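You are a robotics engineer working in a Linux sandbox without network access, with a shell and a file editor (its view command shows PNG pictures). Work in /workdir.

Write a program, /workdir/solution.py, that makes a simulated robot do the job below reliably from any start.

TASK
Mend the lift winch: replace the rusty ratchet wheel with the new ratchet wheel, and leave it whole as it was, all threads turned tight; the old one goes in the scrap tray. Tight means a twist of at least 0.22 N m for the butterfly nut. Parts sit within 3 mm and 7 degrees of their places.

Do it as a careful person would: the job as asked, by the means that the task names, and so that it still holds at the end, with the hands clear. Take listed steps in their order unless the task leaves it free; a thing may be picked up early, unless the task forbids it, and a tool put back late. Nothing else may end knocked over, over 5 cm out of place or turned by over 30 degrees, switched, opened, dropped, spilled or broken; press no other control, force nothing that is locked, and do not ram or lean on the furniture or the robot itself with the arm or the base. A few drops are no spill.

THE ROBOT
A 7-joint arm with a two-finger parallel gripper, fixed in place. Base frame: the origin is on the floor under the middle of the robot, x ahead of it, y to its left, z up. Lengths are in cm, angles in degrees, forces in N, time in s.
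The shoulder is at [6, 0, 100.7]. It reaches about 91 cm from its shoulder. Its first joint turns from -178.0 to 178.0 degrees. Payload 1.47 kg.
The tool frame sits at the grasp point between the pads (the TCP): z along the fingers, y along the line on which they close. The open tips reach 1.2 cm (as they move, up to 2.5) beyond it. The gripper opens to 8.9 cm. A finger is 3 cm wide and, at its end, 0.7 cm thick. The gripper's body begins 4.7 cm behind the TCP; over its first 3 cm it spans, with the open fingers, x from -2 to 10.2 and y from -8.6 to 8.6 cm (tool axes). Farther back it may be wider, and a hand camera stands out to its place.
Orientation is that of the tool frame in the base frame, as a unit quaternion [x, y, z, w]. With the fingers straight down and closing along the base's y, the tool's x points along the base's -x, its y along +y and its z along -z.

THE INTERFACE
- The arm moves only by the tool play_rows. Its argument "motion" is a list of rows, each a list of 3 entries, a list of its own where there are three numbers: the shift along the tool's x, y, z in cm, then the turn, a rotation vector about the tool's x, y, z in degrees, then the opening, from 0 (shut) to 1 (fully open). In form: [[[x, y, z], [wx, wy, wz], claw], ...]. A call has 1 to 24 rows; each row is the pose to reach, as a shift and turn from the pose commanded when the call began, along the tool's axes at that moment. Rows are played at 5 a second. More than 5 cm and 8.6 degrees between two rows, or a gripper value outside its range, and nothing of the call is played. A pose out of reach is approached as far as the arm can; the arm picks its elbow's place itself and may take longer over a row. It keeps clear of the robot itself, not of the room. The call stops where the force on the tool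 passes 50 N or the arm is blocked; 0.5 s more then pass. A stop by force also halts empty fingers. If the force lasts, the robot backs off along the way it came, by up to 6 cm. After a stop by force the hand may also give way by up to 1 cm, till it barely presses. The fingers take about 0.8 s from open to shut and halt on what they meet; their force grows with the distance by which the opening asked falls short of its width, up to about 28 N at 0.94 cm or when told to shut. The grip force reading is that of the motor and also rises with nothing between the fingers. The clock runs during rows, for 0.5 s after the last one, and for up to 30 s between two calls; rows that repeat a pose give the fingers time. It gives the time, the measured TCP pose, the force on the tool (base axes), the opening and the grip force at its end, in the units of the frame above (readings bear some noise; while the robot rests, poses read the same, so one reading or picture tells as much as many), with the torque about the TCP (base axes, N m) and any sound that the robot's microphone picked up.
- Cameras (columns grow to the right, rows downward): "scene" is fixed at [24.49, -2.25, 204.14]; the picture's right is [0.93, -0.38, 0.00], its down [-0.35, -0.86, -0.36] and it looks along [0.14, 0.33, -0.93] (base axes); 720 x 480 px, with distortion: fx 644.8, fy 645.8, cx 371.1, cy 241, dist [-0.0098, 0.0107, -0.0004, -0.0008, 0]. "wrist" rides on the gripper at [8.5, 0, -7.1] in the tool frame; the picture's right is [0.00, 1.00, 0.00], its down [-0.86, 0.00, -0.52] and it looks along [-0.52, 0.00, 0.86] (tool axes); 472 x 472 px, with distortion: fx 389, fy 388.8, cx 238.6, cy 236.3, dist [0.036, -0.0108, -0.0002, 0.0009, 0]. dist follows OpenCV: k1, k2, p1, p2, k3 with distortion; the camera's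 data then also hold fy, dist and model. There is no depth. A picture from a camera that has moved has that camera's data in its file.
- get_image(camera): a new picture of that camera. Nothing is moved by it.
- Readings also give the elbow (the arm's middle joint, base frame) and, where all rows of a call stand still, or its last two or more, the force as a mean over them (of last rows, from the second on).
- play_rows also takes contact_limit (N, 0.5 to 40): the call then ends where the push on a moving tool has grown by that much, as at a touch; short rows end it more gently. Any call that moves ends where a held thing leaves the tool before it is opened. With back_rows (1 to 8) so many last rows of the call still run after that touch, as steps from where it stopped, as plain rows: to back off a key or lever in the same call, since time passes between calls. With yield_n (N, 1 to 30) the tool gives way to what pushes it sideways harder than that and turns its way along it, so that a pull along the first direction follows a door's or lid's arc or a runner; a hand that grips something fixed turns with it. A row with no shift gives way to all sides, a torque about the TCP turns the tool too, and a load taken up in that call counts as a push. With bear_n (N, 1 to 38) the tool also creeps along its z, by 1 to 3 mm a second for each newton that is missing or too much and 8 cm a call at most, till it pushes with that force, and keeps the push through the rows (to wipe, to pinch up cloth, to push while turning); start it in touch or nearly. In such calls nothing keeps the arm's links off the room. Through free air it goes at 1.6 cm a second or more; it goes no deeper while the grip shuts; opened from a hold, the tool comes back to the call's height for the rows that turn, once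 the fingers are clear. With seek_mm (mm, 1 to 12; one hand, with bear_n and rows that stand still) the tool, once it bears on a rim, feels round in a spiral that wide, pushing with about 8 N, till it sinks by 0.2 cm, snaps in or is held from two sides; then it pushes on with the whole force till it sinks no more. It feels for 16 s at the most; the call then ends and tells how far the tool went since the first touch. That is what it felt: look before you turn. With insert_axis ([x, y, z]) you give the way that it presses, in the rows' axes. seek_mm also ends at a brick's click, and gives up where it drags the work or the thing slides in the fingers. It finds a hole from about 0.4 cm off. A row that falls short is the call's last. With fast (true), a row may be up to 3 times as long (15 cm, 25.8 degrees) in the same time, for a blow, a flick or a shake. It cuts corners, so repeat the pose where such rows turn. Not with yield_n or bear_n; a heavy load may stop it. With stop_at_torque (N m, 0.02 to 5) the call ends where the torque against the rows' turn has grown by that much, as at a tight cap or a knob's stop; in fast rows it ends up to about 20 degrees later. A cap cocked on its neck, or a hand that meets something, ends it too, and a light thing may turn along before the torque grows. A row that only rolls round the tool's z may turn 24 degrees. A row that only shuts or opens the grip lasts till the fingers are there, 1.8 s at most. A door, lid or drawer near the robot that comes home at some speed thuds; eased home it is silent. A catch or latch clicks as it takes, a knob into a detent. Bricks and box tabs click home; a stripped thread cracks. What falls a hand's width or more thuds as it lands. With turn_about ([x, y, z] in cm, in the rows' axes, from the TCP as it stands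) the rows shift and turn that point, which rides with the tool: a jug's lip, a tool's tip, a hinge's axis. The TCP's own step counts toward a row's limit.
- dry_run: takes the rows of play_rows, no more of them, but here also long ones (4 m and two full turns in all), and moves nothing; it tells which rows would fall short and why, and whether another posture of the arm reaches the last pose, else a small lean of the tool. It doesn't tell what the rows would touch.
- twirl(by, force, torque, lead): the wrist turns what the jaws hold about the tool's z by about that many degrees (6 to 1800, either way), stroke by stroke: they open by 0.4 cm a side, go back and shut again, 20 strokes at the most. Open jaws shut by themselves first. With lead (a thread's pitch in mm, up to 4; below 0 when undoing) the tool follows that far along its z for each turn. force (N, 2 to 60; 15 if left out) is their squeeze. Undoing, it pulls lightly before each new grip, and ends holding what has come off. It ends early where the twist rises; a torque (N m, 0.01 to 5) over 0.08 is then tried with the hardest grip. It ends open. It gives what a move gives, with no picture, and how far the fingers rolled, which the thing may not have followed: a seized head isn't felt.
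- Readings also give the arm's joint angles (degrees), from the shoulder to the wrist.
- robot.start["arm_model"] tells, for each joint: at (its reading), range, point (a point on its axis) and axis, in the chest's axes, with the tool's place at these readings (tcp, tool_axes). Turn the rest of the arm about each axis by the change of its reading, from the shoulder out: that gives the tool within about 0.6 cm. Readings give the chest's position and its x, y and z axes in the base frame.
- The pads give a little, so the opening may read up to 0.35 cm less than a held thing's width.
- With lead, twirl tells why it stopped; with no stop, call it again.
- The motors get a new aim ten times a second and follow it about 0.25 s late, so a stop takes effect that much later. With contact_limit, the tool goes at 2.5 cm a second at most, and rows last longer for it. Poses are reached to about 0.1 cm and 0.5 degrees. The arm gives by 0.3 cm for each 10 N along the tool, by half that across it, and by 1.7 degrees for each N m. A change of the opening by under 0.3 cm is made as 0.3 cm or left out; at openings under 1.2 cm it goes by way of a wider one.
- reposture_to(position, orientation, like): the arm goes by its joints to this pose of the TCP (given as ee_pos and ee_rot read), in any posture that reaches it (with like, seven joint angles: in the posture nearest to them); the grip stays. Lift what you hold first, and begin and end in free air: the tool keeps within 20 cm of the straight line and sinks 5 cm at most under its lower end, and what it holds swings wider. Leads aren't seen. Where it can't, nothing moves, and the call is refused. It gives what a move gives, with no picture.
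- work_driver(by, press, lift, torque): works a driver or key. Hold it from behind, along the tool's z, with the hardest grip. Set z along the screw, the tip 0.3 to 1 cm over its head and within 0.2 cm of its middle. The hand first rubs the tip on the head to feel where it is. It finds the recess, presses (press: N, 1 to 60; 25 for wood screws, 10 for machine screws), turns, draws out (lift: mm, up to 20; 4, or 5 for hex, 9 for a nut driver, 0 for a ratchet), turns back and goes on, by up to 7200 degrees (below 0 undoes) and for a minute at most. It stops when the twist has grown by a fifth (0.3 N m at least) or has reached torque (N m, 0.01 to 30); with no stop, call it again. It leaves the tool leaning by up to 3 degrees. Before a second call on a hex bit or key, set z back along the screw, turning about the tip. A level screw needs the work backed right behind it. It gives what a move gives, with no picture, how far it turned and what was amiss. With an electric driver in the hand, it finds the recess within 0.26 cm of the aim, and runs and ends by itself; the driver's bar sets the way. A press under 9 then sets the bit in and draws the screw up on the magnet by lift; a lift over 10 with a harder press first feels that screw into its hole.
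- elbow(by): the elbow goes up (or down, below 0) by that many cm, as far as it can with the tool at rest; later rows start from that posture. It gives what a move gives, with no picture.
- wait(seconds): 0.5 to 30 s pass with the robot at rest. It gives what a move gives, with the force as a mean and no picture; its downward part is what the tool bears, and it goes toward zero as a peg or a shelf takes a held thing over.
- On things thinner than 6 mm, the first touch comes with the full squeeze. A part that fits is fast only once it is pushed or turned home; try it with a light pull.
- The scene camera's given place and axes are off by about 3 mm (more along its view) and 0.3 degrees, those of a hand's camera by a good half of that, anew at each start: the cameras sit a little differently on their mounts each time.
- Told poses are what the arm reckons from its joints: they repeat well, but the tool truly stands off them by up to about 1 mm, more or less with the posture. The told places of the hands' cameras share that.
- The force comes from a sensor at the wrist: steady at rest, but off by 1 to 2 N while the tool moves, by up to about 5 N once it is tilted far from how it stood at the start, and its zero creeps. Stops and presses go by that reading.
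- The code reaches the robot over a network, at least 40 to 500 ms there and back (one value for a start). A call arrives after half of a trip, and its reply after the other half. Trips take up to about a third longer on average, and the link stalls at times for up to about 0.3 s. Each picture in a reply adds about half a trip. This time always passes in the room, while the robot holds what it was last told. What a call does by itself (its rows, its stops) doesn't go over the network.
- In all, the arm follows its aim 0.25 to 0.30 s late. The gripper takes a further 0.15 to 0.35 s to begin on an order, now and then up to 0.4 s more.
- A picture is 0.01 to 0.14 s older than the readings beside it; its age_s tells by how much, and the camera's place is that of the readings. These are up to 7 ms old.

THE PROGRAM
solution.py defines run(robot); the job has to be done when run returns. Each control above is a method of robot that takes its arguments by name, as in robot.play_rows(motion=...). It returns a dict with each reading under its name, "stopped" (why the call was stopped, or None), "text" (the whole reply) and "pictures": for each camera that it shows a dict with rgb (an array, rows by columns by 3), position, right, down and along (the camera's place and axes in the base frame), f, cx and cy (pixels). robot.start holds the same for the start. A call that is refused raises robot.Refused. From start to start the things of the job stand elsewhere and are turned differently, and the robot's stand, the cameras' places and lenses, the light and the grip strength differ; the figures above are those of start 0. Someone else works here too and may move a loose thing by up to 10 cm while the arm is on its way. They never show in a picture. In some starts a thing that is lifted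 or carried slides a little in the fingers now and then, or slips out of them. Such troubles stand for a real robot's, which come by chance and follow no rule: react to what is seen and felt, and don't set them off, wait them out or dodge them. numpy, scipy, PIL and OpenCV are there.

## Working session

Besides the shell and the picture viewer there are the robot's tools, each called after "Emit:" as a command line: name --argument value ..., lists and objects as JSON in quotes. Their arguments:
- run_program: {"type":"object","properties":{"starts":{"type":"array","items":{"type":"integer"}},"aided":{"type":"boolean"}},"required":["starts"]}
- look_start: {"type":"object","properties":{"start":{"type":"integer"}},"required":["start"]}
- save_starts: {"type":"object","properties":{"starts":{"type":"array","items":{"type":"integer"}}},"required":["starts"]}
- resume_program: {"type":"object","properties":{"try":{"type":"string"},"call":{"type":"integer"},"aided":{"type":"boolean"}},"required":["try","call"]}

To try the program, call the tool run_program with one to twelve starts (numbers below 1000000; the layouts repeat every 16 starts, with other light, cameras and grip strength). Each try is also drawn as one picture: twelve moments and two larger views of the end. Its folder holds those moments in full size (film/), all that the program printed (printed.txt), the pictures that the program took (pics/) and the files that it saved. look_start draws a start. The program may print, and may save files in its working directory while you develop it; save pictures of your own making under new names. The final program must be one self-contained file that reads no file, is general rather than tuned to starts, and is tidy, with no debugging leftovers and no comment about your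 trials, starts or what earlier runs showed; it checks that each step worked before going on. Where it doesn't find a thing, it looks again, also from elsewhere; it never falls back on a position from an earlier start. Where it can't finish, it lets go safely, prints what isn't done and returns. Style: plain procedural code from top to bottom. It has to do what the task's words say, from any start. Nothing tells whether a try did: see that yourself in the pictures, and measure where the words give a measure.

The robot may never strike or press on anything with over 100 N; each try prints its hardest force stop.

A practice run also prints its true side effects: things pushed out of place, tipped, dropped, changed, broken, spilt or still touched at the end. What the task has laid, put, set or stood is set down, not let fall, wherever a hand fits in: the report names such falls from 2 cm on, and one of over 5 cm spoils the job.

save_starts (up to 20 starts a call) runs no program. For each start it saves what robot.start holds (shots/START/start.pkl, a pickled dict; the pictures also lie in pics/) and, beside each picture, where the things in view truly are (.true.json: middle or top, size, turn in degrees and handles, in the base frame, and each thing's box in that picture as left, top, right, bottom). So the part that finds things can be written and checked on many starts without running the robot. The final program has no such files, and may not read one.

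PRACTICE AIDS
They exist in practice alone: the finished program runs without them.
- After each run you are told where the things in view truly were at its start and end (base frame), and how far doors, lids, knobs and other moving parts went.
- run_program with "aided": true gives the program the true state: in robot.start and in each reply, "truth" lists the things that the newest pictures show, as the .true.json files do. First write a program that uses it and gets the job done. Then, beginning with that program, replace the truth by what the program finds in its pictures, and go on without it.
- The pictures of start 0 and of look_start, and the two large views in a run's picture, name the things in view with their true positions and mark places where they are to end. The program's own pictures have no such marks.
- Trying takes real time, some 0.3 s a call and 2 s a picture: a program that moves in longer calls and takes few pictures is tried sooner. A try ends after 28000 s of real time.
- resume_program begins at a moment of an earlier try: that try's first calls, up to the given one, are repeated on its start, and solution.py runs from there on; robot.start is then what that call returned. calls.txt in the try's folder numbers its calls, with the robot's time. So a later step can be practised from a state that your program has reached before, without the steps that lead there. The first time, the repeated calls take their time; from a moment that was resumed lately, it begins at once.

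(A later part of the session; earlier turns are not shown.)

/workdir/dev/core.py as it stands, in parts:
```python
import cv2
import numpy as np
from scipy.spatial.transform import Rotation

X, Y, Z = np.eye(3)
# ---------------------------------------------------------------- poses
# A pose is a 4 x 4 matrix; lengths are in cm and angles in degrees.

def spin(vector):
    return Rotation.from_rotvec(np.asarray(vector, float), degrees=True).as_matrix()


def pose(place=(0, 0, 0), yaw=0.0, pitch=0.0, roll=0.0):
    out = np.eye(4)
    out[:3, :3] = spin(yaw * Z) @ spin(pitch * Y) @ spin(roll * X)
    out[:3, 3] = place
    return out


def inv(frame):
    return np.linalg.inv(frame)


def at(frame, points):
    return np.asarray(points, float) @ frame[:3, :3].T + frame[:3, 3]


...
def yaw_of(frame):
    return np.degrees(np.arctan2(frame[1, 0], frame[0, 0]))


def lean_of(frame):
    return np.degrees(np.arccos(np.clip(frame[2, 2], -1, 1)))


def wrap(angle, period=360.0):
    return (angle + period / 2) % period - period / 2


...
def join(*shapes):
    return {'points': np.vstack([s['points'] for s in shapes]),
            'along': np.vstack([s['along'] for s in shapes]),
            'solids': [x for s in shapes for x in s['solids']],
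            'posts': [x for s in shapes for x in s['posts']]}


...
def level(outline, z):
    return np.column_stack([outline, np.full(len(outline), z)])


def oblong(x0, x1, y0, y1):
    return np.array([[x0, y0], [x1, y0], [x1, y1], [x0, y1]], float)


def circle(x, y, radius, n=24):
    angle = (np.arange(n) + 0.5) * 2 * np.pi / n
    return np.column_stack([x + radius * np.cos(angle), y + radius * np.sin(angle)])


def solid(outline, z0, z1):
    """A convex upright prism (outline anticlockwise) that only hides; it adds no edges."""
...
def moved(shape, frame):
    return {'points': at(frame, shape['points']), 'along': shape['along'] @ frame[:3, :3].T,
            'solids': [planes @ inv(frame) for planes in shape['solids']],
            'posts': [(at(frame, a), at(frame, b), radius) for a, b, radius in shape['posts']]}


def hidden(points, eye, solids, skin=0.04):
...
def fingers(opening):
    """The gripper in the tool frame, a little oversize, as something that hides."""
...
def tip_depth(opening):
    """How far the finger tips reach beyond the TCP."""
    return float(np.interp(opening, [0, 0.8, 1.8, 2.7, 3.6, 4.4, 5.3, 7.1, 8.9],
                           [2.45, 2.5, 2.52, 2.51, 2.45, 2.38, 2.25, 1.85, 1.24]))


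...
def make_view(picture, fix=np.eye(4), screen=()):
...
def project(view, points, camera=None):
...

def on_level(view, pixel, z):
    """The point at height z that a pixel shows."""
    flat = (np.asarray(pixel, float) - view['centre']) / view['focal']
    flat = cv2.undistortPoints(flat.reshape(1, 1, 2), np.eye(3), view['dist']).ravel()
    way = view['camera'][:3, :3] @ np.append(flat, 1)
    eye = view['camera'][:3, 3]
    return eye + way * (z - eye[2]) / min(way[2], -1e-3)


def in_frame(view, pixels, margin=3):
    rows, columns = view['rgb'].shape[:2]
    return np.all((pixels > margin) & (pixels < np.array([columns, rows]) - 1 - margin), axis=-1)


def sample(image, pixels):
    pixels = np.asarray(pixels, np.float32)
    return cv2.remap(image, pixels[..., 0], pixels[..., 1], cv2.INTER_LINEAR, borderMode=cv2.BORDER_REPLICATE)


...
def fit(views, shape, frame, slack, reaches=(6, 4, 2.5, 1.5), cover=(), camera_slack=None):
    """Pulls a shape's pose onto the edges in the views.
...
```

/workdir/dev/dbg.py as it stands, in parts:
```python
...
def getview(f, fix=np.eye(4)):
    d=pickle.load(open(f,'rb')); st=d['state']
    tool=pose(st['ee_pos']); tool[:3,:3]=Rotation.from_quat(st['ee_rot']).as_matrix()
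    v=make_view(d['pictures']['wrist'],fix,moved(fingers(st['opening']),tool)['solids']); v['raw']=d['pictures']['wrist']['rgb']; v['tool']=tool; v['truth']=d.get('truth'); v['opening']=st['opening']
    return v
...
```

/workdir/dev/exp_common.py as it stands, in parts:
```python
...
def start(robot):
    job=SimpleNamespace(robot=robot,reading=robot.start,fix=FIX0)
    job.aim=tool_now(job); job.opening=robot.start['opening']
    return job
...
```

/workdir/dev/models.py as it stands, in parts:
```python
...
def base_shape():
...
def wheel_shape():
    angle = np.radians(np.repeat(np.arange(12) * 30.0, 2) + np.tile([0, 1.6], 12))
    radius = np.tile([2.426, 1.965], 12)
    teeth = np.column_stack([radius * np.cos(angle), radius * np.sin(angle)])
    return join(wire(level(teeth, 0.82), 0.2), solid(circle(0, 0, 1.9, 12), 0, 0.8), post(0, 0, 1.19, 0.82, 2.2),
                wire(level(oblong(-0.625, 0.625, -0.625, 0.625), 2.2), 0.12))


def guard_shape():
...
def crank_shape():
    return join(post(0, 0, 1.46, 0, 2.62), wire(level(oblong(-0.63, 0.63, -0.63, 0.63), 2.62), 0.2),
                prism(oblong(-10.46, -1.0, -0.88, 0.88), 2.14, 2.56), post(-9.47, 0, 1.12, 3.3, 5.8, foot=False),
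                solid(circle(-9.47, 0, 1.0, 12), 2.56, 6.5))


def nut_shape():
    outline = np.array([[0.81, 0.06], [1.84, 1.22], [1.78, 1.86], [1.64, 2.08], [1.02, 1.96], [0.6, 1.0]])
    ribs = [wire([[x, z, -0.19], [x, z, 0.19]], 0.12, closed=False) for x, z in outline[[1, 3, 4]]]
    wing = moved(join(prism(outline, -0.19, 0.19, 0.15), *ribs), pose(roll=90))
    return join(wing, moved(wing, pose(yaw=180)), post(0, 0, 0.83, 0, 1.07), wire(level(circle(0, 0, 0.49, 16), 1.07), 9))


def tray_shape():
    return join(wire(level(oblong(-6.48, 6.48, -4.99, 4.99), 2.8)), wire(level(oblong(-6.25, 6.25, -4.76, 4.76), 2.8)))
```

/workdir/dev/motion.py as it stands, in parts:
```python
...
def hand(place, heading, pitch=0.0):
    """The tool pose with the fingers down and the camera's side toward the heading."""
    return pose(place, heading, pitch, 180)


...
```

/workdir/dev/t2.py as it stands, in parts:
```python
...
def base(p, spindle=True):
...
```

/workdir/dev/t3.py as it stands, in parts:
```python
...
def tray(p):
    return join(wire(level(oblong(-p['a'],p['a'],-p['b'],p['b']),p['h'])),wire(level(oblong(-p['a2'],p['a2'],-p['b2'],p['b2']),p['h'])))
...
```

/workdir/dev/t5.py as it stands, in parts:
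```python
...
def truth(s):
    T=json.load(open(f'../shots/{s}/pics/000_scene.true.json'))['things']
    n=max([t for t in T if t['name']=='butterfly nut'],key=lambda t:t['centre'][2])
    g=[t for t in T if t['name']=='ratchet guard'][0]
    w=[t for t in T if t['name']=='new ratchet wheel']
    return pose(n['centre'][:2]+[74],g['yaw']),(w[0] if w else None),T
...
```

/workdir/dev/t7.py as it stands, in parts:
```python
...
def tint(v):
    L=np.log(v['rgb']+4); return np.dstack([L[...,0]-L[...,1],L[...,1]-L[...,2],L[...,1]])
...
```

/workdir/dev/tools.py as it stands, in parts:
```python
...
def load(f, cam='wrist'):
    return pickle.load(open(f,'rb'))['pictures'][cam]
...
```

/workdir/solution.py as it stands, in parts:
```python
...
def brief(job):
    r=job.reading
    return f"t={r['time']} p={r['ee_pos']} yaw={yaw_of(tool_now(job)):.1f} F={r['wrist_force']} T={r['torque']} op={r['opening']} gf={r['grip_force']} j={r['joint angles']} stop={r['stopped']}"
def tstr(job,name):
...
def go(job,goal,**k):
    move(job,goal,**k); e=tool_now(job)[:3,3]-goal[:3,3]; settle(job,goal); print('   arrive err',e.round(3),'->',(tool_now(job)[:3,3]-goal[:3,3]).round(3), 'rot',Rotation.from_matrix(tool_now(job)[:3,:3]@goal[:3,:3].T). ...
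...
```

View /workdir/dev/v.png

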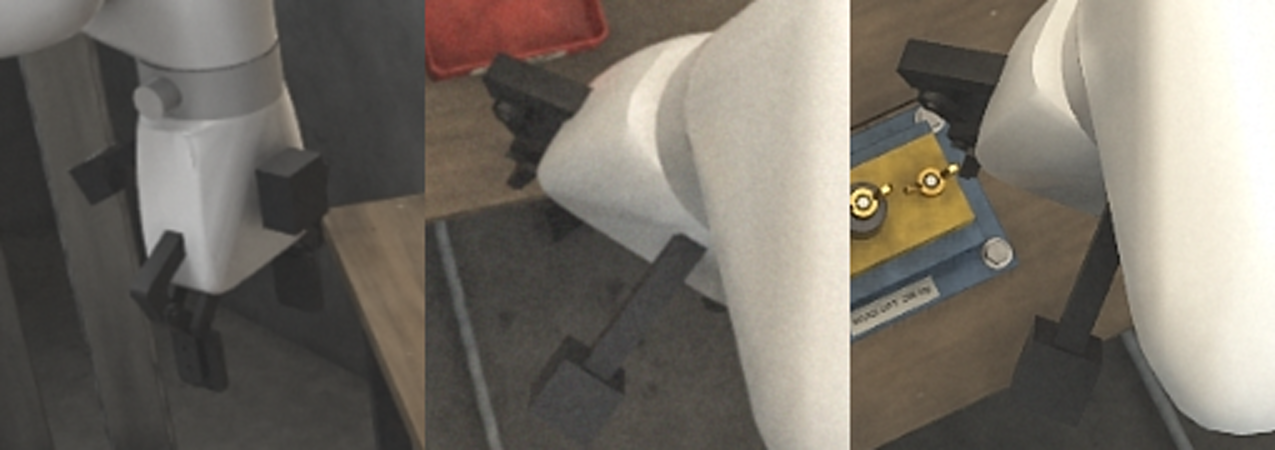

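```bash
cd /workdir/dev; python3 - <<'EOF'
s=open('core.py').read()
s=s.replace('''import cv2
import numpy as np
from scipy.spatial.transform import Rotation
''','''"""Mends the lift winch: takes it apart down to the rusty ratchet wheel, scraps that, fits the new
wheel and builds the winch up again. Lengths are in cm, angles in degrees, forces in N, twists in N m."""
from types import SimpleNamespace

import cv2
import numpy as np
from scipy.spatial.transform import Rotation
''')
s=s.replace('''# A pose is a 4 x 4 matrix; lengths are in cm and angles in degrees.''','''# A pose is a 4 x 4 matrix.''')
s=s.replace('''def inv(frame):''','''def hand(place, heading=0.0, pitch=0.0):
    """The tool pose with the fingers down and the camera's side toward the heading."""
    return pose(place, heading, pitch, 180)


def raised(frame, by):
    return pose(by * Z) @ frame


def inv(frame):''')
s=s.replace('''def wrap(angle''','''def apart(a, b):
    """The distance and the angle between two poses."""
    return np.linalg.norm(a[:3, 3] - b[:3, 3]), np.degrees(Rotation.from_matrix(a[:3, :3].T @ b[:3, :3]).magnitude())


def wrap(angle''')
a=s.index('def on_level'); b=s.index('def in_frame')
s=s[:a]+s[b:]
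s=s.replace('''def in_frame''','''def seen_from(view, frame):
    """The same view, told in the coordinates of another frame."""
    return dict(view, camera=inv(frame) @ view['camera'], screen=[planes @ frame for planes in view['screen']])


def in_frame''')
open('core.py','w').write(s)
EOF
cat >> models.py <<'EOF'


def resting(shape, spots, pitch=0.0, roll=0.0):
    """The pose in which a part, so tipped, lies on the level z = 0 with its first colour over the origin."""
    frame = pose(pitch=pitch, roll=roll)
    middle = at(frame, spots[0][1]).mean(axis=0)
    lowest = at(frame, np.vstack([shape['points'], *(points for _, points in spots)]))[:, 2].min()
    return pose([-middle[0], -middle[1], -lowest]) @ frame


def thing(name, shape, spots, period, tips=((0, 0),), **facts):
    """spots: (colour, points that show it); period: the turn after which it looks the same;
    tips: the pitch and roll of each way that it can lie, upright first. A part also has its seat on the
    winch, its grips (tool poses), its width in the grip and the height over the seat at which it enters."""
    spots = [(colour, np.asarray(points, float)) for colour, points in spots]
    return SimpleNamespace(name=name, shape=shape, spots=spots, period=period, frame=None, mounted=False,
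                           rests=[resting(shape, spots, *tip) for tip in tips], **facts)


def make_wheel(name, colour):
    shape = wheel_shape()
    body = np.vstack([level(circle(0, 0, 1.7, 12), 0.82), level(circle(0, 0, 1.7, 4), 0), level(circle(0, 0, 1, 8), 2.2)])
    grips = [pose(yaw=heading) @ pose([0, 0, 0.92 + 1.5 * np.sin(np.radians(lean))], pitch=-lean) @ hand([0, 0, 2.51])
             for lean in (0, 12, 24) for heading in range(0, 360, 15)]
    return thing(name, shape, [(colour, body)], 90, seat=pose([0, 0, 4]), grips=grips, width=2.33, entry=4.8, round=True)


def make_guard():
    top = [[x, y, 1.9] for x in (-2.5, -1, 1, 2.5, 4, 5.7) for y in (-2.4, -1.6, 1.6, 2.4)]
    return thing('ratchet guard', guard_shape(), [('yellow', top)], 360, seat=pose([0, 0, 4]),
                 grips=[hand([1.6, 0, 2.45]), hand([1.6, 0, 2.45], 180)], width=5.81, entry=1.5, round=False)


def make_crank():
    handle = [[-9.47 + x, y, z] for x, y in circle(0, 0, 0.7, 4) for z in (3.5, 5, 6.5)]
    steel = np.vstack([level(circle(0, 0, 1.1, 6), 2.6), [[x, 0, 2.4] for x in range(-7, -1)]])
    return thing('crank', crank_shape(), [('red', handle), ('grey', steel)], 360, tips=[(-12.8, 0)],
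                 seat=pose([0, 0, 6.2]), grips=[hand([-3.9, 0, 3.72]), hand([-3.9, 0, 3.72], 180)],
                 width=1.8, entry=2.6, round=False)


def make_nut(name, seat):
    body = np.vstack([level(circle(0, 0, 0.65, 6), 1), [[x, 0, abs(x) + 0.15] for x in (-1.6, -1.3, -1, 1, 1.3, 1.6)]])
    return thing(name, nut_shape(), [('yellow', body)], 180, seat=pose(seat),
                 grips=[hand([0, 0, 3.7]), hand([0, 0, 3.7], 180)], width=0.41, entry=1.15, round=False)


def make_tray():
    floor = [[x, y, 0] for x in (-5.8, -3, 3, 5.8) for y in (-4.3, 0, 4.3)]
    rim = [[x, y, 2.8] for x in (-6, 0, 6) for y in (-4.7, 4.7)]
    return thing('scrap tray', tray_shape(), [('red', floor + rim)], 180,
                 grips=[hand([0, 0, 9], heading) for heading in range(0, 360, 30)])


def make_winch(parts):
    """The whole winch, with the given parts on their seats."""
    guard = [[x, y, 5.9] for x in (-2, 0, 2, 4, 5.7) for y in (-2.3, 2.3)]
    plate = [[x, y, 0.45] for x in (-5.5, -4, 4, 5.5) for y in (-5.3, 5.3)] + \
            [[x, y, 0.45] for x in (-7.8, 7.8) for y in (-3, -1.5, 1.5, 3)] + \
            [[x, y, 4] for x in (-5.3, -2, 2, 5) for y in (-3.6, 3.6)]
    handle = [[-9.47, 0, z] for z in (10, 11, 12)]
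    shape = join(base_shape(), *(moved(part.shape, part.seat) for part in parts))
    return thing('winch', shape, [('yellow', guard), ('blue', plate), ('red', handle)], 360)
EOF
cat > find.py <<'EOF'


# ---------------------------------------------------------------- finding things in a picture

def tints(view):
    """How red, how yellow and how bright each pixel is."""
    light = np.log(cv2.GaussianBlur(view['rgb'], (0, 0), 0.7) + 4)
    return np.dstack([light[..., 0] - light[..., 1], light[..., 1] - light[..., 2], light[..., 1]])


def paint(view, table_tint):
    """Sorts the pixels into colours, judged against the table's tint."""
    red, yellow, bright = np.moveaxis(tints(view) - table_tint, -1, 0)
    warm = red + yellow
    masks = {'table': (np.abs(warm) < 0.12) & (np.abs(red - yellow) < 0.12) & (bright < 0.45),
             'yellow': (yellow > 0.2) & (red < 0.3), 'red': (red > 0.33) & (yellow < 0.1),
             'rust': (red > 0.12) & (red < 0.36) & (np.abs(yellow - 0.09) < 0.13),
             'blue': warm < -0.27, 'grey': (warm < -0.12) & (warm > -0.45), 'paper': (bright > 0.4) & (warm < 0)}
    view['colours'] = {name: np.pad(mask[1:-1, 1:-1], 1).astype(np.float32) for name, mask in masks.items()}


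def shows(view, colour, points):
    """For each point, whether the picture has that colour there."""
    pixels = project(view, points).reshape(-1, 2)
    columns, rows = np.clip(np.round(pixels), 0, np.array(view['rgb'].shape[1::-1]) - 1).astype(int).T
    return view['colours'][colour][rows, columns].reshape(np.shape(points)[:-1])


def colour_match(view, thing, frame, shifts=np.zeros((1, 3))):
    """For the pose moved by each of the shifts: how well the thing's colours show there, and end at its rim."""
    spots = [(colour, at(frame, points)) for colour, points in thing.spots]
    inside = sum(shows(view, colour, points + shifts[:, None]).sum(axis=1) for colour, points in spots)
    colour, points = spots[0]
    outward = level(circle(0, 0, 1, 12), 0)
    around = points[(points @ outward.T).argmax(axis=0)] + 1.6 * outward
    return inside / sum(len(points) for _, points in spots) - 0.5 * shows(view, colour, around + shifts[:, None]).mean(axis=1)


def search(view, thing, places, slack, rests=None):
    """The best pose of a thing that lies at one of the places, with its merit (0 to 1)."""
    frames = [pose(yaw=yaw) @ rest for k, rest in enumerate(rests or thing.rests)
              for yaw in range(0, 360 if k else thing.period, 10)]
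    colour, points = thing.spots[0]
    places = places[shows(view, colour, places + at(frames[0], points).mean(axis=0)) > 0]
    places = places[::len(places) // 2500 + 1]
    best = None, 0.0
    if len(places):
        match = np.array([colour_match(view, thing, frame, places) for frame in frames])
        for _ in range(3):
            centre = places[match.max(axis=0).argmax()]
            near = np.linalg.norm(places - centre, axis=1) < 3
            local = np.where(near, match, 0)
            for k in np.argsort(-local.max(axis=1))[:9]:
                if local[k].max() > max(0.45, best[1] - 0.15):
                    guess = pose(places[local[k].argmax()]) @ frames[k]
                    best = max(best, refine(view, thing, guess, slack), key=lambda found: found[1])
            match[:, near] = 0
    return best


def refine(view, thing, guess, slack, cover=()):
    """A thing's pose near a guess, with a merit that counts both its edges and its colours."""
    pixels_per_cm = view['focal'][0] / np.linalg.norm(view['camera'][:3, 3] - guess[:3, 3])
    reaches = np.geomspace(np.clip(0.35 * pixels_per_cm, 4, 10), 1.5, 5)
    frame, edges = fit([view], thing.shape, guess, slack, reaches, cover)
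    return frame, float(np.sqrt(edges * max(colour_match(view, thing, frame)[0], 0)))


def spot_winch(view, winch, heights):
    """The winch's pose in a view, on a table at one of the heights, or None."""
    paint(view, np.median(tints(view).reshape(-1, 3), axis=0))
    span = np.arange(-90, 90, 1.0)
    places = np.stack(np.meshgrid(span, span, heights), axis=-1).reshape(-1, 3)
    frame, merit = search(view, winch, places, [2, 2, 3, 0, 0, 8])
    return frame if merit > 0.5 else None
EOF
cat > t8.py <<'EOF'
from t5 import *
import time
exec(open('models.py').read()); exec(open('find.py').read())
parts=[make_guard(),make_crank(),make_nut('a',[0,0,8.8]),make_nut('b',[4.6,0,5.9])]
winch=make_winch(parts)
for s in range(16):
    d=pickle.load(open(f'../shots/{s}/start.pkl','rb')); W,w,T=truth(s)
    tool=pose(d['ee_pos']); tool[:3,:3]=Rotation.from_quat(d['ee_rot']).as_matrix()
    out=[]
    for cam in ('scene','wrist'):
        v=make_view(d['pictures'][cam],screen=moved(fingers(8.88),tool)['solids']); t=time.time()
        paint(v, np.median(tints(v).reshape(-1, 3), axis=0))
        span = np.arange(-90, 90, 1.0)
        places = np.stack(np.meshgrid(span, span, np.arange(55,96,2.)), axis=-1).reshape(-1, 3)
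        f,m=search(v,winch,places,[2,2,3,0,0,8])
        out.append(f'{cam} none' if f is None else f'{cam} {f[:3,3]-W[:3,3]} {wrap(yaw_of(f)-yaw_of(W)):.1f} m={m:.2f} c={colour_match(v,winch,f)[0]:.2f} t={time.time()-t:.1f}')
    print(s,' | '.join(out))
EOF
python3 t8.py
```

```text
0 scene [-0.17  0.46 -1.53] 0.3 m=0.83 c=0.86 t=0.6 | wrist [ 5.47 -0.79 -5.99] -3.0 m=0.49 c=0.65 t=1.8
1 scene [-3.49  8.11 -7.46] -0.7 m=0.55 c=0.52 t=0.8 | wrist none
2 scene [-0.18  0.63 -1.61] 0.0 m=0.59 c=0.43 t=0.5 | wrist [ 12.53  -0.78 -17.83] -5.8 m=0.48 c=0.62 t=1.5
3 scene [-0.43  0.87 -0.81] -0.3 m=0.72 c=0.70 t=0.6 | wrist [ 1.09 -0.64 -2.37] -2.3 m=0.49 c=0.69 t=1.2
4 scene [ 0.43 -0.2  -1.18] 0.2 m=0.83 c=0.86 t=0.6 | wrist [ 0.07 -0.27 -0.54] -0.4 m=0.70 c=0.66 t=0.5
5 scene [ 0.06  0.4  -0.31] 0.3 m=0.77 c=0.81 t=0.5 | wrist [ 3.48  4.15 -9.61] -3.8 m=0.43 c=0.46 t=0.9
6 scene [ 0.58  0.12 -0.75] 0.1 m=0.78 c=0.78 t=0.6 | wrist [-0.01  0.05 -0.24] 0.3 m=0.71 c=0.69 t=0.7
7 scene [-0.46 -0.12 -0.38] 0.1 m=0.78 c=0.78 t=0.6 | wrist [ 7.18 -0.48 -9.48] -1.9 m=0.45 c=0.57 t=1.7
8 scene [ 0.25  0.7  -1.89] -0.1 m=0.74 c=0.70 t=0.5 | wrist [ 11.8   10.38 -19.73] -4.4 m=0.42 c=0.43 t=0.1
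9 scene [ 0.06  0.11 -0.06] 0.0 m=0.79 c=0.81 t=0.5 | wrist none
10 scene [-0.43  0.33  1.63] 0.3 m=0.58 c=0.59 t=0.5 | wrist [ 12.57   8.8  -19.32] 67.9 m=0.43 c=0.57 t=1.2
11 scene [-0.02 -0.12 -0.2 ] -0.1 m=0.80 c=0.78 t=0.3 | wrist [-0.26  0.23 -0.05] 0.0 m=0.80 c=0.81 t=0.3
12 scene [ 1.01  0.21 -0.51] -0.2 m=0.78 c=0.78 t=0.4 | wrist [ 0.75 -0.42 -1.21] 7.2 m=0.49 c=0.55 t=1.7
13 scene [ 0.67  0.28 -1.01] 0.0 m=0.81 c=0.86 t=0.5 | wrist [ 5.85 -0.08 -8.26] -1.7 m=0.55 c=0.65 t=1.3
14 scene [-0.37  0.71 -0.62] 0.5 m=0.76 c=0.70 t=0.2 | wrist [ 4.95  0.27 -5.82] -4.3 m=0.52 c=0.66 t=1.8
15 scene [ 0.79 -0.29 -1.11] -0.3 m=0.77 c=0.73 t=0.3 | wrist [-0.07  0.05 -0.44] 0.5 m=0.72 c=0.66 t=0.3
```

```bash
cd /workdir/dev; python3 - <<'EOF'
s=open('find.py').read()
a=s.index('def colour_match'); b=s.index('def search')
s=s[:a]+'''def colour_match(view, thing, frame, shifts=np.zeros((1, 3))):
    """For the pose moved by each of the shifts: how well the thing's colours show there, and end at its rim."""
    outward = level(circle(0, 0, 1, 12), 0)
    total = 0
    for colour, points in thing.spots:
        inside = at(frame, points)
        around = inside[(inside @ outward.T).argmax(axis=0)] + 1.6 * outward
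        total += len(points) * (shows(view, colour, inside + shifts[:, None]).mean(axis=1)
                                - 0.6 * shows(view, colour, around + shifts[:, None]).mean(axis=1))
    return total / sum(len(points) for _, points in thing.spots)


'''+s[b:]
s=s.replace("    places = places[::len(places) // 2500 + 1]\n","    places = np.random.default_rng(0).permutation(places)[:4000]\n")
a=s.index('def spot_winch')
s=s[:a]+'''def lattice(xs, ys, zs):
    return np.stack(np.meshgrid(xs, ys, zs, indexing='ij'), axis=-1).reshape(-1, 3).astype(float)


def spot_winch(view, winch, heights):
    """The winch's pose in a view, on a table at one of the heights, or None."""
    paint(view, np.median(tints(view).reshape(-1, 3), axis=0))
    frame, merit = search(view, winch, lattice(range(-90, 90), range(-90, 90), heights), [2, 2, 3, 0, 0, 8])
    if frame is not None:
        middle = at(frame, winch.spots[0][1]).mean(axis=0)
        ray = middle - view['camera'][:3, 3]
        along = np.outer(np.linspace(-0.1, 0.1, 21), ray) + middle - 5.9 * Z
        places = (along[:, None] + lattice(*[np.arange(-1.5, 1.6, 0.3)] * 2, [0])).reshape(-1, 3)
        frame, merit = max((frame, merit), search(view, winch, places, [2, 2, 3, 0, 0, 8]), key=lambda found: found[1])
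    return frame, merit
'''
open('find.py','w').write(s)
s=open('t8.py').read()
s=s.replace("f,m=search(v,winch,places,[2,2,3,0,0,8])","f,m=spot_winch(v,winch,np.arange(55,96,2.))")
s+='''
import glob
for f in sorted(glob.glob('../runs/004_start0/w*.pkl')):
    v=getview(f); t=time.time(); W=truth(0)[0]
    fr,m=spot_winch(v,winch,np.arange(66,83,2.)); print(f[-7:],None if fr is None else (fr[:3,3]-W[:3,3],round(wrap(yaw_of(fr)-yaw_of(W)),1),round(m,2),colour_match(v,winch,fr)),v['camera'][2,3]-74,time.time()-t)
'''
open('t8.py','w').write(s)
EOF
python3 t8.py
```

```text
0 scene [-0.17  0.46 -1.53] 0.3 m=0.83 c=0.85 t=1.3 | wrist [ 0.29  0.06 -0.49] -0.0 m=0.69 c=0.65 t=1.9
1 scene [-0.59  2.2  -1.95] 0.6 m=0.65 c=0.55 t=2.0 | wrist none
2 scene [-0.13  0.82 -2.17] 0.0 m=0.60 c=0.45 t=1.2 | wrist [ 15.19  -0.51 -21.07] -3.4 m=0.46 c=0.56 t=2.9
3 scene [-0.43  0.88 -0.83] -0.3 m=0.72 c=0.70 t=1.7 | wrist [ 0.48 -0.11 -0.57] 0.0 m=0.75 c=0.75 t=1.1
4 scene [ 0.43 -0.2  -1.18] 0.2 m=0.82 c=0.85 t=1.3 | wrist [ 0.01 -0.25 -0.47] -0.3 m=0.72 c=0.67 t=0.6
5 scene [ 0.15  0.46 -0.73] 0.2 m=0.77 c=0.81 t=1.0 | wrist [  6.18   7.04 -18.5 ] 0.1 m=0.45 c=0.49 t=2.6
6 scene [ 0.58  0.12 -0.75] 0.1 m=0.78 c=0.78 t=1.2 | wrist [-0.01  0.05 -0.24] 0.3 m=0.74 c=0.75 t=1.2
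7 scene [-0.49 -0.01 -0.54] 0.1 m=0.77 c=0.76 t=1.3 | wrist [ 4.42 -0.25 -6.9 ] -1.7 m=0.47 c=0.65 t=2.7
8 scene [ 0.25  0.7  -1.89] -0.1 m=0.74 c=0.70 t=1.3 | wrist none
9 scene [ 0.08  0.21 -0.29] 0.0 m=0.79 c=0.80 t=1.5 | wrist none
10 scene [ 0.19 -0.14  0.08] 0.0 m=0.73 c=0.67 t=1.1 | wrist [ 11.93   5.69 -17.43] -89.3 m=0.46 c=0.43 t=3.1
11 scene [-0.03 -0.13 -0.13] -0.1 m=0.80 c=0.78 t=1.0 | wrist [-0.27  0.23 -0.03] 0.0 m=0.80 c=0.80 t=1.0
12 scene [ 1.01  0.21 -0.51] -0.2 m=0.78 c=0.78 t=1.1 | wrist [ 0.42 -0.01 -0.65] 0.8 m=0.71 c=0.65 t=2.3
13 scene [ 0.66  0.25 -0.89] -0.0 m=0.80 c=0.85 t=1.2 | wrist [ 5.96 -0.08 -8.35] -2.0 m=0.56 c=0.66 t=2.6
14 scene [-0.28  0.42 -0.29] 0.5 m=0.79 c=0.75 t=1.1 | wrist [ 0.16  0.01 -0.25] 0.1 m=0.71 c=0.63 t=2.1
15 scene [ 0.79 -0.29 -1.11] -0.3 m=0.77 c=0.73 t=0.9 | wrist [-0.07  0.05 -0.44] 0.5 m=0.74 c=0.69 t=1.1
/w0.pkl (array([-0.22,  0.33,  0.2 ]), np.float64(3.1), 0.53, array([0.8], dtype=float32)) 27.370000000000005 1.7413194179534912
/w1.pkl (array([-0.28,  0.85,  1.65]), np.float64(5.3), 0.35, array([0.56], dtype=float32)) 22.450000000000003 0.5403673648834229
w10.pkl (array([ 0.06,  0.32, -0.35]), np.float64(0.7), 0.64, array([0.6], dtype=float32)) 18.409999999999997 2.3992838859558105
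/w2.pkl (array([ 0.02,  0.09, -0.25]), np.float64(2.8), 0.53, array([0.68], dtype=float32)) 27.340000000000003 1.4741201400756836
/w3.pkl (array([-0.03,  0.04, -0.36]), np.float64(0.4), 0.67, array([0.67], dtype=float32)) 25.760000000000005 1.0686755180358887
/w4.pkl (array([ 0.09,  0.15, -0.32]), np.float64(0.1), 0.9, array([0.99], dtype=float32)) 28.900000000000006 0.5480828285217285
/w5.pkl (array([-0.07,  0.11, -0.4 ]), np.float64(0.2), 0.71, array([0.71], dtype=float32)) 25.689999999999998 0.885286808013916
/w6.pkl (array([-0.04,  0.14, -0.33]), np.float64(0.2), 0.91, array([0.98], dtype=float32)) 25.739999999999995 0.5872735977172852
/w7.pkl (array([-0.08,  0.2 , -0.3 ]), np.float64(0.1), 0.84, array([0.87], dtype=float32)) 21.260000000000005 1.261444091796875
/w8.pkl (array([ 0.11,  0.01, -0.3 ]), np.float64(0.1), 0.89, array([0.99], dtype=float32)) 28.930000000000007 1.3535559177398682
/w9.pkl (array([ 0.03,  0.13, -0.4 ]), np.float64(0.2), 0.71, array([0.65], dtype=float32)) 25.709999999999994 1.2954216003417969
```

```bash
cd /workdir/dev; python3 - <<'EOF'
s=open('find.py').read()
s=s.replace('''    pixels_per_cm = view['focal'][0] / np.linalg.norm(view['camera'][:3, 3] - guess[:3, 3])
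    reaches = np.geomspace(np.clip(0.35 * pixels_per_cm, 4, 10), 1.5, 5)
''','''    doubt = 0.25 + 0.06 * np.abs(thing.shape['points']).max()
    pixels_per_cm = view['focal'][0] / np.linalg.norm(view['camera'][:3, 3] - guess[:3, 3])
    reaches = np.geomspace(np.clip(doubt * pixels_per_cm, 4, 14), 1.5, 6)
''')
s=s.replace('''    """The winch's pose in a view, on a table at one of the heights, or None."""''','''    """The winch's pose in a view, on a table at one of the heights, with its merit."""''')
open('find.py','w').write(s)
s=open('models.py').read()
s=s.replace('0.92 + 1.5','1.0 + 1.5')
open('models.py','w').write(s)
EOF
cat > motion.py <<'EOF'


# ---------------------------------------------------------------- moving the hand
# The job holds the robot, its last reading, the pose and opening last asked for (aim, opening),
# the part in the hand (load) and all that has been found so far.

WIDEST = 8.88
SHOULDER = np.array([6.0, 0.0, 100.7])


class Trouble(Exception):
    """A step can't be finished."""


class Lost(Exception):
    """A part isn't where it should be, and has to be found and fetched anew."""


def bearing(frame):
    return np.degrees(np.arctan2(frame[1, 3] - SHOULDER[1], frame[0, 3] - SHOULDER[0]))


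def overreach(tool):
    """How far the wrist would lie beyond what the arm reaches with ease."""
    wrist = at(inv(tool), SHOULDER) + 24.7 * Z
    return np.hypot(wrist[2], np.linalg.norm(wrist[:2]) - 7.6) - 64.2


def in_reach(tool):
    return pose(-1.15 * max(overreach(tool), 0) * spin(bearing(tool) * Z) @ X) @ tool


def tool_now(job):
    tool = pose(job.reading['ee_pos'])
    tool[:3, :3] = Rotation.from_quat(job.reading['ee_rot']).as_matrix()
    return tool


def way(job, start, goal, step=4.5):
    """Poses from start to goal. The wrist goes round the way that keeps it off its limits."""
    a, b = (np.append(f[:3, 3], Rotation.from_matrix(f[:3, :3]).as_euler('ZYX', degrees=True)) for f in (start, goal))
    change = np.append(b[:3] - a[:3], wrap(b[3:] - a[3:]))
    if abs(change[3]) > 20:
        unwound = bearing(start) - job.reading['joint angles'][6]
        change[3] = bearing(goal) + wrap(b[3] - bearing(goal)) - unwound - wrap(a[3] - unwound)
    n = int(np.ceil(max(np.linalg.norm(change[:3]) / step, np.abs(change[3:]).sum() / 8, 1e-6)))
    return [pose(v[:3], *v[3:]) for v in np.linspace(a, a + change, n + 1)[1:]]


def play(job, rows, **options):
    """Plays rows of (tool pose, opening) and tells whether they were stopped."""
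    stopped = False
    while rows and not stopped:
        batch, rows, motion = rows[:24], rows[24:], []
        for goal, opening in batch:
            step = inv(job.aim) @ goal
            motion.append([step[:3, 3].round(4).tolist(),
                           Rotation.from_matrix(step[:3, :3]).as_rotvec(degrees=True).round(4).tolist(),
                           float(np.clip(opening / WIDEST, 0, 1))])
        job.reading = job.robot.play_rows(motion=motion, **options)
        job.aim, job.opening = batch[-1]
        stopped = bool(job.reading['stopped'])
        if stopped or apart(job.aim, tool_now(job))[0] > 0.6:
            job.aim = tool_now(job)
        #DBG log_play(job, motion, options)
        if job.load and job.reading['opening'] < 0.55 * job.load.width:
            part, job.load = job.load, None
            part.frame, part.last_seen = None, job.aim @ part.held
            raise Lost(f'the {part.name} slipped out of the fingers')
    return stopped


def rest(job):
    """Stands still for a moment; gives the force and the torque."""
    play(job, [(job.aim, job.opening)] * 3)
    return np.array(job.reading['wrist_force']), np.array(job.reading['torque'])


def set_opening(job, opening):
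    play(job, [(job.aim, opening)])
    return job.reading['opening']


def glide(job, poses, opening=None):
    """Moves through free air, and keeps the aim in step with where the arm arrives."""
    if play(job, [(tool, job.opening if opening is None else opening) for tool in poses]):
        rest(job)
        raise Trouble('the arm was stopped on its way')
    job.aim = pose(0.3 * (tool_now(job) - job.aim)[:3, 3]) @ job.aim


def creep(job, goal, limit, step=0.25):
    """Moves slowly in a straight line and tells whether a touch of limit N stopped it."""
    start = job.aim
    stopped = play(job, [(tool, job.opening) for tool in way(job, start, goal, step)], contact_limit=limit)
    if stopped:
        line = (goal - start)[:3, 3]
        on_line = pose(line * (line @ (job.aim - goal)[:3, 3]) / max(line @ line, 1e-9)) @ goal
        if apart(on_line, job.aim)[0] < 0.2:
            job.aim = on_line
    return stopped


def raise_elbow(job):
    """Brings the elbow back up; turns of the wrist let it wander."""
    job.reading = job.robot.elbow(by=15)
    job.aim = pose(0.5 * (tool_now(job) - job.aim)[:3, 3]) @ job.aim


def hand_boxes(opening):
    """The hand as boxes in the tool frame: (lowest corner, highest corner)."""
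    half, tip = opening / 2, tip_depth(opening)
    return [([-1.6, -half - 0.9, -5], [1.6, half + 0.9, tip]), ([-1.7, -half - 1.5, -5], [1.7, half + 1.5, tip - 1.5]),
            ([-2, -half - 2.8, -5], [2, half + 2.8, tip - 3.4]), ([-2.2, -half - 4.3, -12], [2.2, half + 4.3, tip - 4.9]),
            ([0, -2.6, -30], [10.8, 2.6, -4.6]), ([-7.5, -6, -40], [5, 6, -7.7])]


def load_box(part):
    points = at(part.held, outline(part))
    return points.min(axis=0) - 0.3, points.max(axis=0) + [0.3, 0.3, 1.0]


def outline(thing):
    return np.vstack([thing.shape['points'], *(points for _, points in thing.spots)])


def obstacles(job, but=None):
    things = [t for t in job.things if t.frame is not None and t is not but and t is not job.load]
    return np.vstack([job.card, at(job.winch, job.base['points']), *(at(t.frame, outline(t)) for t in things)])


def clearance(points, tool, boxes):
    local = at(inv(tool), points)
    return min(np.linalg.norm(np.maximum(np.maximum(low - local, local - high), 0), axis=1).min() for low, high in boxes)


def travel(job, goal, opening=None):
    """Takes the hand up, across and down to the goal, high enough to clear all that is known."""
    opening = job.opening if opening is None else opening
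    boxes = hand_boxes(max(opening, job.reading['opening'])) + ([load_box(job.load)] if job.load else [])
    points = obstacles(job)
    for height in job.winch[2, 3] + np.arange(10, 36):
        start, end = (in_reach(raised(tool, max(height - tool[2, 3], 0))) for tool in (job.aim, goal))
        if min(clearance(points, tool, boxes) for tool in [start] + way(job, start, end, 1.5)) > 1.5:
            break
    if start[2, 3] > job.aim[2, 3] + 0.3:
        glide(job, way(job, job.aim, start, 3.5))
    down = [end] + way(job, end, goal, 3.5) if end[2, 3] > goal[2, 3] + 0.3 else way(job, end, goal)
    glide(job, way(job, job.aim, end) + down, opening)


def handiest(job, tools, opening, but=None):
    """Which of the tool poses leaves the most room, within reach and with little turning or leaning."""
    points, boxes = obstacles(job, but), hand_boxes(opening)

    def cost(tool):
        turn = wrap(yaw_of(tool) - bearing(tool))
        return (-10 * min(clearance(points, tool, boxes), 2.5) + 40 * max(overreach(tool), 0)
                + 0.02 * abs(turn - wrap(yaw_of(job.aim) - bearing(job.aim))) + 0.4 * max(abs(turn) - 140, 0)
                + 0.4 * (180 - lean_of(tool)))
    return int(np.argmin([cost(tool) for tool in tools]))
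EOF
cat > job.py <<'EOF'


# ---------------------------------------------------------------- getting to know the bench

CELL = 0.5
GRID = (200, 120)
CELLS = lattice(CELL * np.arange(GRID[0]) - 55, CELL * np.arange(GRID[1]) - 25, [0])
FLAT = [1, 1, 0, 0, 0, 8]


def cells_of(job, points):
    """The rows and columns of the table's map under some points."""
    index = np.round((at(inv(job.winch), points) - CELLS[0])[..., :2] / CELL).astype(int)
    return tuple(np.moveaxis(np.clip(index, 0, np.array(GRID) - 1), -1, 0))


def grown(mask, by):
    size = 2 * round(by / CELL) + 1
    return cv2.dilate(mask.astype(np.uint8), cv2.getStructuringElement(cv2.MORPH_ELLIPSE, (size, size))) > 0


def cells_showing(job, view, colour):
    cells = at(job.winch, CELLS)
    near = np.linalg.norm(cells - view['camera'][:3, 3], axis=1) < view['focal'][0] / 3.5
    return (near & (shows(view, colour, cells) > 0)).reshape(GRID)


def look(job):
    """A picture from the hand's camera. What it shows of the bare table goes into the map."""
    picture = job.robot.get_image(camera='wrist')['pictures']['wrist']
    view = make_view(picture, job.fix, moved(fingers(job.reading['opening']), tool_now(job))['solids'])
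    #DBG log_look(job, picture)
    if job.tint is not None:
        paint(view, job.tint)
        job.table |= cells_showing(job, view, 'table')
    return view


def scene_view(job):
    return make_view(job.robot.get_image(camera='scene')['pictures']['scene'])


def find_winch(job, whole):
    """Finds the winch roughly, in the scene camera or from around the robot, and then from right above."""
    heights = np.arange(job.aim[2, 3] - 56, job.aim[2, 3] - 14, 2)
    home = raised(job.aim, 3)
    for swing in (0, 40, -40, 80, -80, 0):
        goal = pose(SHOULDER) @ pose(yaw=np.clip(bearing(home) + swing, -100, 100) - bearing(home)) @ pose(-SHOULDER) @ home
        glide(job, way(job, job.aim, goal), WIDEST)
        job.scene = scene_view(job)
        frame, merit = spot_winch(job.scene, whole, heights)
        if merit < 0.5:
            frame, merit = spot_winch(look(job), whole, heights)
        #DBG print('rough winch', show(frame), merit)
        if merit > 0.5:
            over = frame @ hand([0, 0, 32], 90)
            glide(job, way(job, job.aim, in_reach(raised(over, max(job.aim[2, 3] - over[2, 3], 0)))))
            raise_elbow(job)
            frame, merit = spot_winch(look(job), whole, frame[2, 3] + np.arange(-8, 9, 2))
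            #DBG print('near winch', show(frame), merit)
            if merit > 0.55:
                job.winch = frame
                return
    raise Trouble("the winch can't be seen")


def measure_winch(job, whole, views, height_slack):
    """Fits the winch and the camera's place on the hand to views from all round the spindle."""
    for reaches in ((10, 7, 5, 3), (4, 2.5, 1.5, 1.5)):
        job.winch, edges = fit(views, whole.shape, job.winch, [1, 1, height_slack, 0, 0, 3], reaches,
                               camera_slack=[0.3, 0.3, 0.3, 0.5, 0.5, 0.5])
    job.fix = inv(views[0]['told']) @ views[0]['camera']
    #DBG print('winch', show(job.winch), edges, 'fix', show(job.fix))
    if edges < 0.4:
        raise Trouble("the winch can't be measured")
    for part in job.things:
        if part.mounted:
            part.frame = job.winch @ part.seat


def map_bench(job, views):
    """Maps the bare table, and the card that leans back behind the winch."""
    beside = at(job.winch, [[x, y, 0] for x in range(-14, 15) for y in range(-9, 10) if abs(x) > 10 or abs(y) > 7])

    def table_tint(some):
        pixels = [(view, project(view, beside[~hidden(beside, view['camera'][:3, 3], view['screen'])])) for view in some]
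        return np.median(np.vstack([sample(tints(view), spots[None])[0][in_frame(view, spots)] for view, spots in pixels]), axis=0)

    job.tint = table_tint(views)
    paper = np.zeros(GRID, bool)
    for view in views:
        paint(view, job.tint)
        job.table |= cells_showing(job, view, 'table')
        paper |= cells_showing(job, view, 'paper')
    paper &= ~job.table & (CELLS[:, 1] > 8).reshape(GRID)
    count, labels, sizes, _ = cv2.connectedComponentsWithStats(paper.astype(np.uint8))
    card = np.zeros(GRID, np.uint8)
    found = [k for k in range(1, count) if sizes[k, cv2.CC_STAT_AREA] * CELL ** 2 > 40]
    if found:
        cv2.fillConvexPoly(card, cv2.convexHull(cv2.findNonZero(np.isin(labels, found).astype(np.uint8))), 1)
    card = grown(card, 1)
    depth = CELL * np.cumsum(card, axis=1)
    points = (CELLS + np.outer(np.minimum(2 * depth, 27), Z)).reshape(*GRID, 3)
    job.card = at(job.winch, points[::3][card[::3] & (depth[::3] < 16)])
    #DBG log_map(job, 'map', card)


def survey(job):
    """Finds and measures the winch, maps the bench, and finds the new wheel and the tray."""
    whole = make_winch([job.guard, job.crank, job.guard_nut, job.crank_nut])
    find_winch(job, whole)
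    views = []
    for heading, height in ((225, 30), (180, 19), (90, 19), (0, 19), (-45, 30)):
        goal = in_reach(job.winch @ hand([0, 0, height], heading))
        glide(job, way(job, job.aim, goal))
        views.append(look(job))
    measure_winch(job, whole, views, 1)
    map_bench(job, views)
    read_wings(job, job.crank_nut, views)
    feel_height(job, job.crank_nut)
    measure_winch(job, whole, views, 0)
    for nut in (job.crank_nut, job.guard_nut):
        read_wings(job, nut, views)
    for loose in (job.new_wheel, job.tray):
        frame, merit = max((find_in(job, view, loose) for view in views), key=lambda found: found[1])
        #DBG print(loose.name, show(frame), merit)
        loose.frame = frame if merit > 0.6 else None
        if loose.frame is None:
            hunt(job, loose)


def feel_height(job, nut):
    """Touches a seated nut's hub, which tells the winch's height."""
    touch = nut.frame @ hand([0, 0, NUT_TOUCH], 0)
    touch = [touch, touch @ pose(yaw=180)][handiest(job, [touch, touch @ pose(yaw=180)], 1.3, nut)]
    travel(job, raised(touch, 1.8), 1.3)
    if not creep(job, raised(touch, -0.7), 3.5, 0.15) or abs(job.aim[2, 3] - touch[2, 3]) > 0.65:
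        raise Trouble("the winch isn't as high as it looks")
    #DBG print('felt', tool_now(job)[2, 3] - touch[2, 3])
    job.winch = raised(job.winch, tool_now(job)[2, 3] - touch[2, 3])
    glide(job, [raised(job.aim, 1.5)])


def read_wings(job, nut, views, rise=0.0):
    """Measures how a nut stands on its thread, and tells whether it's there."""
    seat = raised(job.winch @ nut.seat, rise)
    fits = [fit(views, nut.shape, seat @ pose(yaw=yaw), [0.05, 0.05, 0.3, 0, 0, 10], (4, 2.5, 1.5)) for yaw in range(0, 180, 12)]
    frame, edges = max(fits, key=lambda found: found[1])
    #DBG print('wings', nut.name, show(inv(seat) @ frame), np.round(sorted(f[1] for f in fits)[::-2], 2))
    nut.frame = pose(seat[:3, 3], yaw_of(frame))
    return edges > 0.35


# ---------------------------------------------------------------- finding loose things

def find_in(job, view, loose):
    """Searches one view for a thing on the table, away from the other things."""
    places = at(job.winch, CELLS[grown(job.table, 3).ravel() & np.any(np.abs(CELLS) > [8.5, 6, 0], axis=1)])
    for other in job.things:
        if other is not loose and other is not job.load and other.frame is not None and not other.mounted:
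            places = places[np.linalg.norm(places - at(other.frame, other.spots[0][1]).mean(axis=0), axis=1) > 2.5]
    return search(view, loose, places, FLAT)


def opening_for(job, loose):
    return job.opening if job.load else getattr(loose, 'width', WIDEST) + 1.6


def best_grip(job, loose):
    tools = [loose.frame @ grip for grip in loose.grips]
    return loose.grips[handiest(job, tools, opening_for(job, loose), loose)]


def close_look(job, loose):
    """Goes over a loose thing and measures it there. Gives the grip to use, or None if it isn't there."""
    for _ in range(4):
        grip, before = best_grip(job, loose), loose.frame
        travel(job, in_reach(raised(before @ grip, 6)), opening_for(job, loose))
        view = look(job)
        turns = (0, 30, 60) if loose.period == 90 else (0,)
        frame, merit = max((refine(view, loose, before @ pose(yaw=turn), FLAT) for turn in turns), key=lambda found: found[1])
        #DBG print('close', loose.name, show(frame), round(merit, 2), truth_of(job, loose))
        if merit < 0.68:
            frame, merit = max((frame, merit), find_in(job, view, loose), key=lambda found: found[1])
            #DBG print('  searched', show(frame), round(merit, 2))
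        if merit < 0.55:
            break
        loose.frame = frame
        grips = [g for g in loose.grips if apart(frame @ g, before @ grip)[1] < 10]
        if grips and apart(frame, before)[0] < 1.5:
            return min(grips, key=lambda g: apart(frame @ g, before @ grip)[1])
    loose.frame, loose.last_seen = None, loose.frame
    return None


def hunt(job, loose):
    """Finds a thing: where it was, or else from viewpoints all along the bench. Gives the grip to use."""
    grip = None if loose.frame is None else close_look(job, loose)
    near = at(inv(job.winch), getattr(loose, 'last_seen', job.winch)[:3, 3])
    stands = [(near[0], min(near[1], 4), heading) for heading in (0, 180, 90)]
    stands += sorted(((x, 0, heading) for x in (-25, -8, 8, 22) for heading in (0, 180)), key=lambda s: abs(s[0] - near[0]))
    for x, y, heading in stands:
        if grip is not None:
            break
        travel(job, in_reach(job.winch @ hand([x, y, 23], heading)), job.opening if job.load else WIDEST)
        frame, merit = find_in(job, look(job), loose)
        #DBG print('hunt', loose.name, show(frame), round(merit, 2), truth_of(job, loose))
        if merit > 0.5:
            loose.frame = frame
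            grip = close_look(job, loose)
    if grip is None:
        raise Trouble(f"the {loose.name} can't be found")
    return grip


# ---------------------------------------------------------------- taking and laying down

def centred(part, held):
    """A part's pose in the hand, with what the pads fix put right: its middle and, if it's flat, its turn."""
    grip = min(part.grips, key=lambda g: apart(held @ g, np.eye(4))[1])
    turn, pitch, _ = Rotation.from_matrix((held @ grip)[:3, :3]).as_euler('ZYX', degrees=True)
    return pose((held @ grip)[:3, 3] * [1, 0, 1]) @ pose(pitch=pitch) @ pose(yaw=turn if part.round else 0) @ inv(grip)


def close_on(job, part, goal):
    """Lowers the open hand round a part and shuts it; tells whether it has the part's width."""
    glide(job, way(job, job.aim, raised(goal, 2.2), 2.5))
    blocked = creep(job, goal, 4, 0.4) and job.aim[2, 3] > goal[2, 3] + 0.25
    held, opening = inv(tool_now(job)) @ part.frame, job.opening
    job.free_force = np.array(job.reading['wrist_force'])
    if blocked or abs(set_opening(job, 0) - part.width) > 0.25:
        #DBG print('no grip', part.name, blocked, brief(job))
        set_opening(job, opening)
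        return False
    job.load, part.held = part, centred(part, held)
    return True


def pick_up(job, part):
    """Takes a loose part from the bench."""
    for _ in range(4):
        grip = hunt(job, part)
        if close_on(job, part, part.frame @ grip):
            return
    raise Trouble(f"the {part.name} can't be gripped")


def side_push(job):
    """What pushes the hand sideways."""
    return (rest(job)[0] - job.free_force) * [1, 1, 0]


def draw_off(job, part):
    """Takes a part off the winch, straight up and without forcing it."""
    for _ in range(3):
        goal = part.frame @ best_grip(job, part)
        travel(job, raised(goal, 3.5), opening_for(job, part))
        if close_on(job, part, goal):
            break
    else:
        raise Trouble(f"the {part.name} can't be gripped")
    top = goal[2, 3] + part.entry + 0.3
    for _ in range(8):
        eased = pose(0.015 * side_push(job)) @ job.aim
        #DBG print('draw', part.name, brief(job))
        if not creep(job, raised(eased, top - eased[2, 3]), 9, 0.45):
            part.mounted = False
            return
    raise Trouble(f"the {part.name} doesn't come off")


def measure_load(job, view):
    """Measures how the part sits in the fingers: it may have slid or tipped. Tells whether it shows clearly."""
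    part, tool = job.load, tool_now(job)
    local = seen_from(view, tool)
    held, edges = fit([local], part.shape, part.held, [0.3, 0.3, 0, 0, 0, 2], (4, 2.5, 1.5))
    for pitch in (0, -8, 8, -18, 18):
        for slide in (0, 0.3, 0.6, 0.9):
            guess = pose(-slide * tool[2, :3]) @ pose(2 * Z, pitch=pitch) @ pose(-2 * Z) @ part.held
            other, other_edges = fit([local], part.shape, guess, [0.3, 0.3, 0.3, 0, 5, 2])
            if other_edges > edges + 0.08:
                held, edges = other, other_edges
        if edges > 0.5:
            break
    #DBG print('held', part.name, 'was', show(part.held), 'now', show(held), round(edges, 2), truth_of(job, part))
    if edges > 0.35:
        part.held = centred(part, held)
    return edges > 0.35


def free_spot(job, part):
    """The nearest place where a part can lie with room round it, and where the hand fits in."""
    bare = job.table.astype(np.uint8)
    for other in job.things:
        if other is not part and other.frame is not None and not other.mounted:
            corners = np.column_stack(cells_of(job, at(other.frame, outline(other)))[::-1]).astype(np.int32)
            cv2.fillConvexPoly(bare, cv2.convexHull(corners), 0)
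    bare[[0, -1]] = bare[:, [0, -1]] = 0
    room = CELL * cv2.distanceTransform(bare, cv2.DIST_L2, 5)
    places = at(job.winch, CELLS[(room > 2).ravel()][::2])
    points, boxes = obstacles(job), hand_boxes(part.width + 1.6)
    for least in (3.3, 2.2):
        for turn in (0, 90, -90, 180):
            lying = pose(yaw=yaw_of(job.aim @ part.held) + turn) @ part.rests[0]
            footprint = at(lying, outline(part)[::6])
            margin = room[cells_of(job, footprint + places[:, None])].min(axis=1)
            distance = np.linalg.norm(places + footprint.mean(axis=0) - job.aim[:3, 3], axis=1)
            for k in np.argsort(distance - 1.5 * np.minimum(margin, 6)):
                if margin[k] > least:
                    tool = pose(places[k]) @ lying @ inv(part.held)
                    if (overreach(raised(tool, 7)) < -1 and abs(wrap(yaw_of(tool) - bearing(tool))) < 150
                            and clearance(points, tool, boxes) > least - 0.8):
                        return pose(places[k]) @ lying
    raise Trouble(f'there is no room to lay the {part.name} down')


def still_free(job, view, part, spot):
    """Tells whether the table is bare round a spot, as far as the view shows it, and corrects the map."""
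    under = np.zeros(GRID, bool)
    under[cells_of(job, at(spot, outline(part)))] = True
    index = np.flatnonzero(grown(under, 2))
    cells = at(job.winch, CELLS[index])
    low, high = load_box(part)
    cover = moved(solid(oblong(low[0], high[0], low[1], high[1]), low[2], high[2]), tool_now(job))['solids']
    pixels = project(view, cells)
    seen = in_frame(view, pixels) & (pixels[:, 1] < view['centre'][1] + 25) & ~hidden(cells, view['camera'][:3, 3], cover)
    taken = seen & (shows(view, 'table', cells) == 0)
    #DBG print('still free', seen.sum(), taken.sum())
    if taken.sum() * CELL ** 2 < 3:
        return True
    job.table.flat[index[taken]] = False
    return False


def lay_down(job, spot):
    """Lowers the part in the hand onto a spot and lets go; tells whether it came to rest there."""
    part = job.load
    goal = spot @ inv(part.held)
    glide(job, way(job, job.aim, raised(goal, 3), 3))
    touched = creep(job, raised(goal, -0.8), 3.5, 0.3)
    #DBG print('lay', part.name, touched, job.aim[2, 3] - goal[2, 3], truth_of(job, part))
    if not touched or job.aim[2, 3] > goal[2, 3] + 1.2:
        glide(job, way(job, job.aim, raised(goal, 6), 3))
        return False
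    job.load, part.frame = None, spot
    set_opening(job, part.width + 1.6)
    return True


def park(job, part):
    """Lays the part in the hand on a free spot of the table."""
    for _ in range(5):
        spot = free_spot(job, part)
        travel(job, raised(spot @ inv(part.held), 7))
        view = look(job)
        measure_load(job, view)
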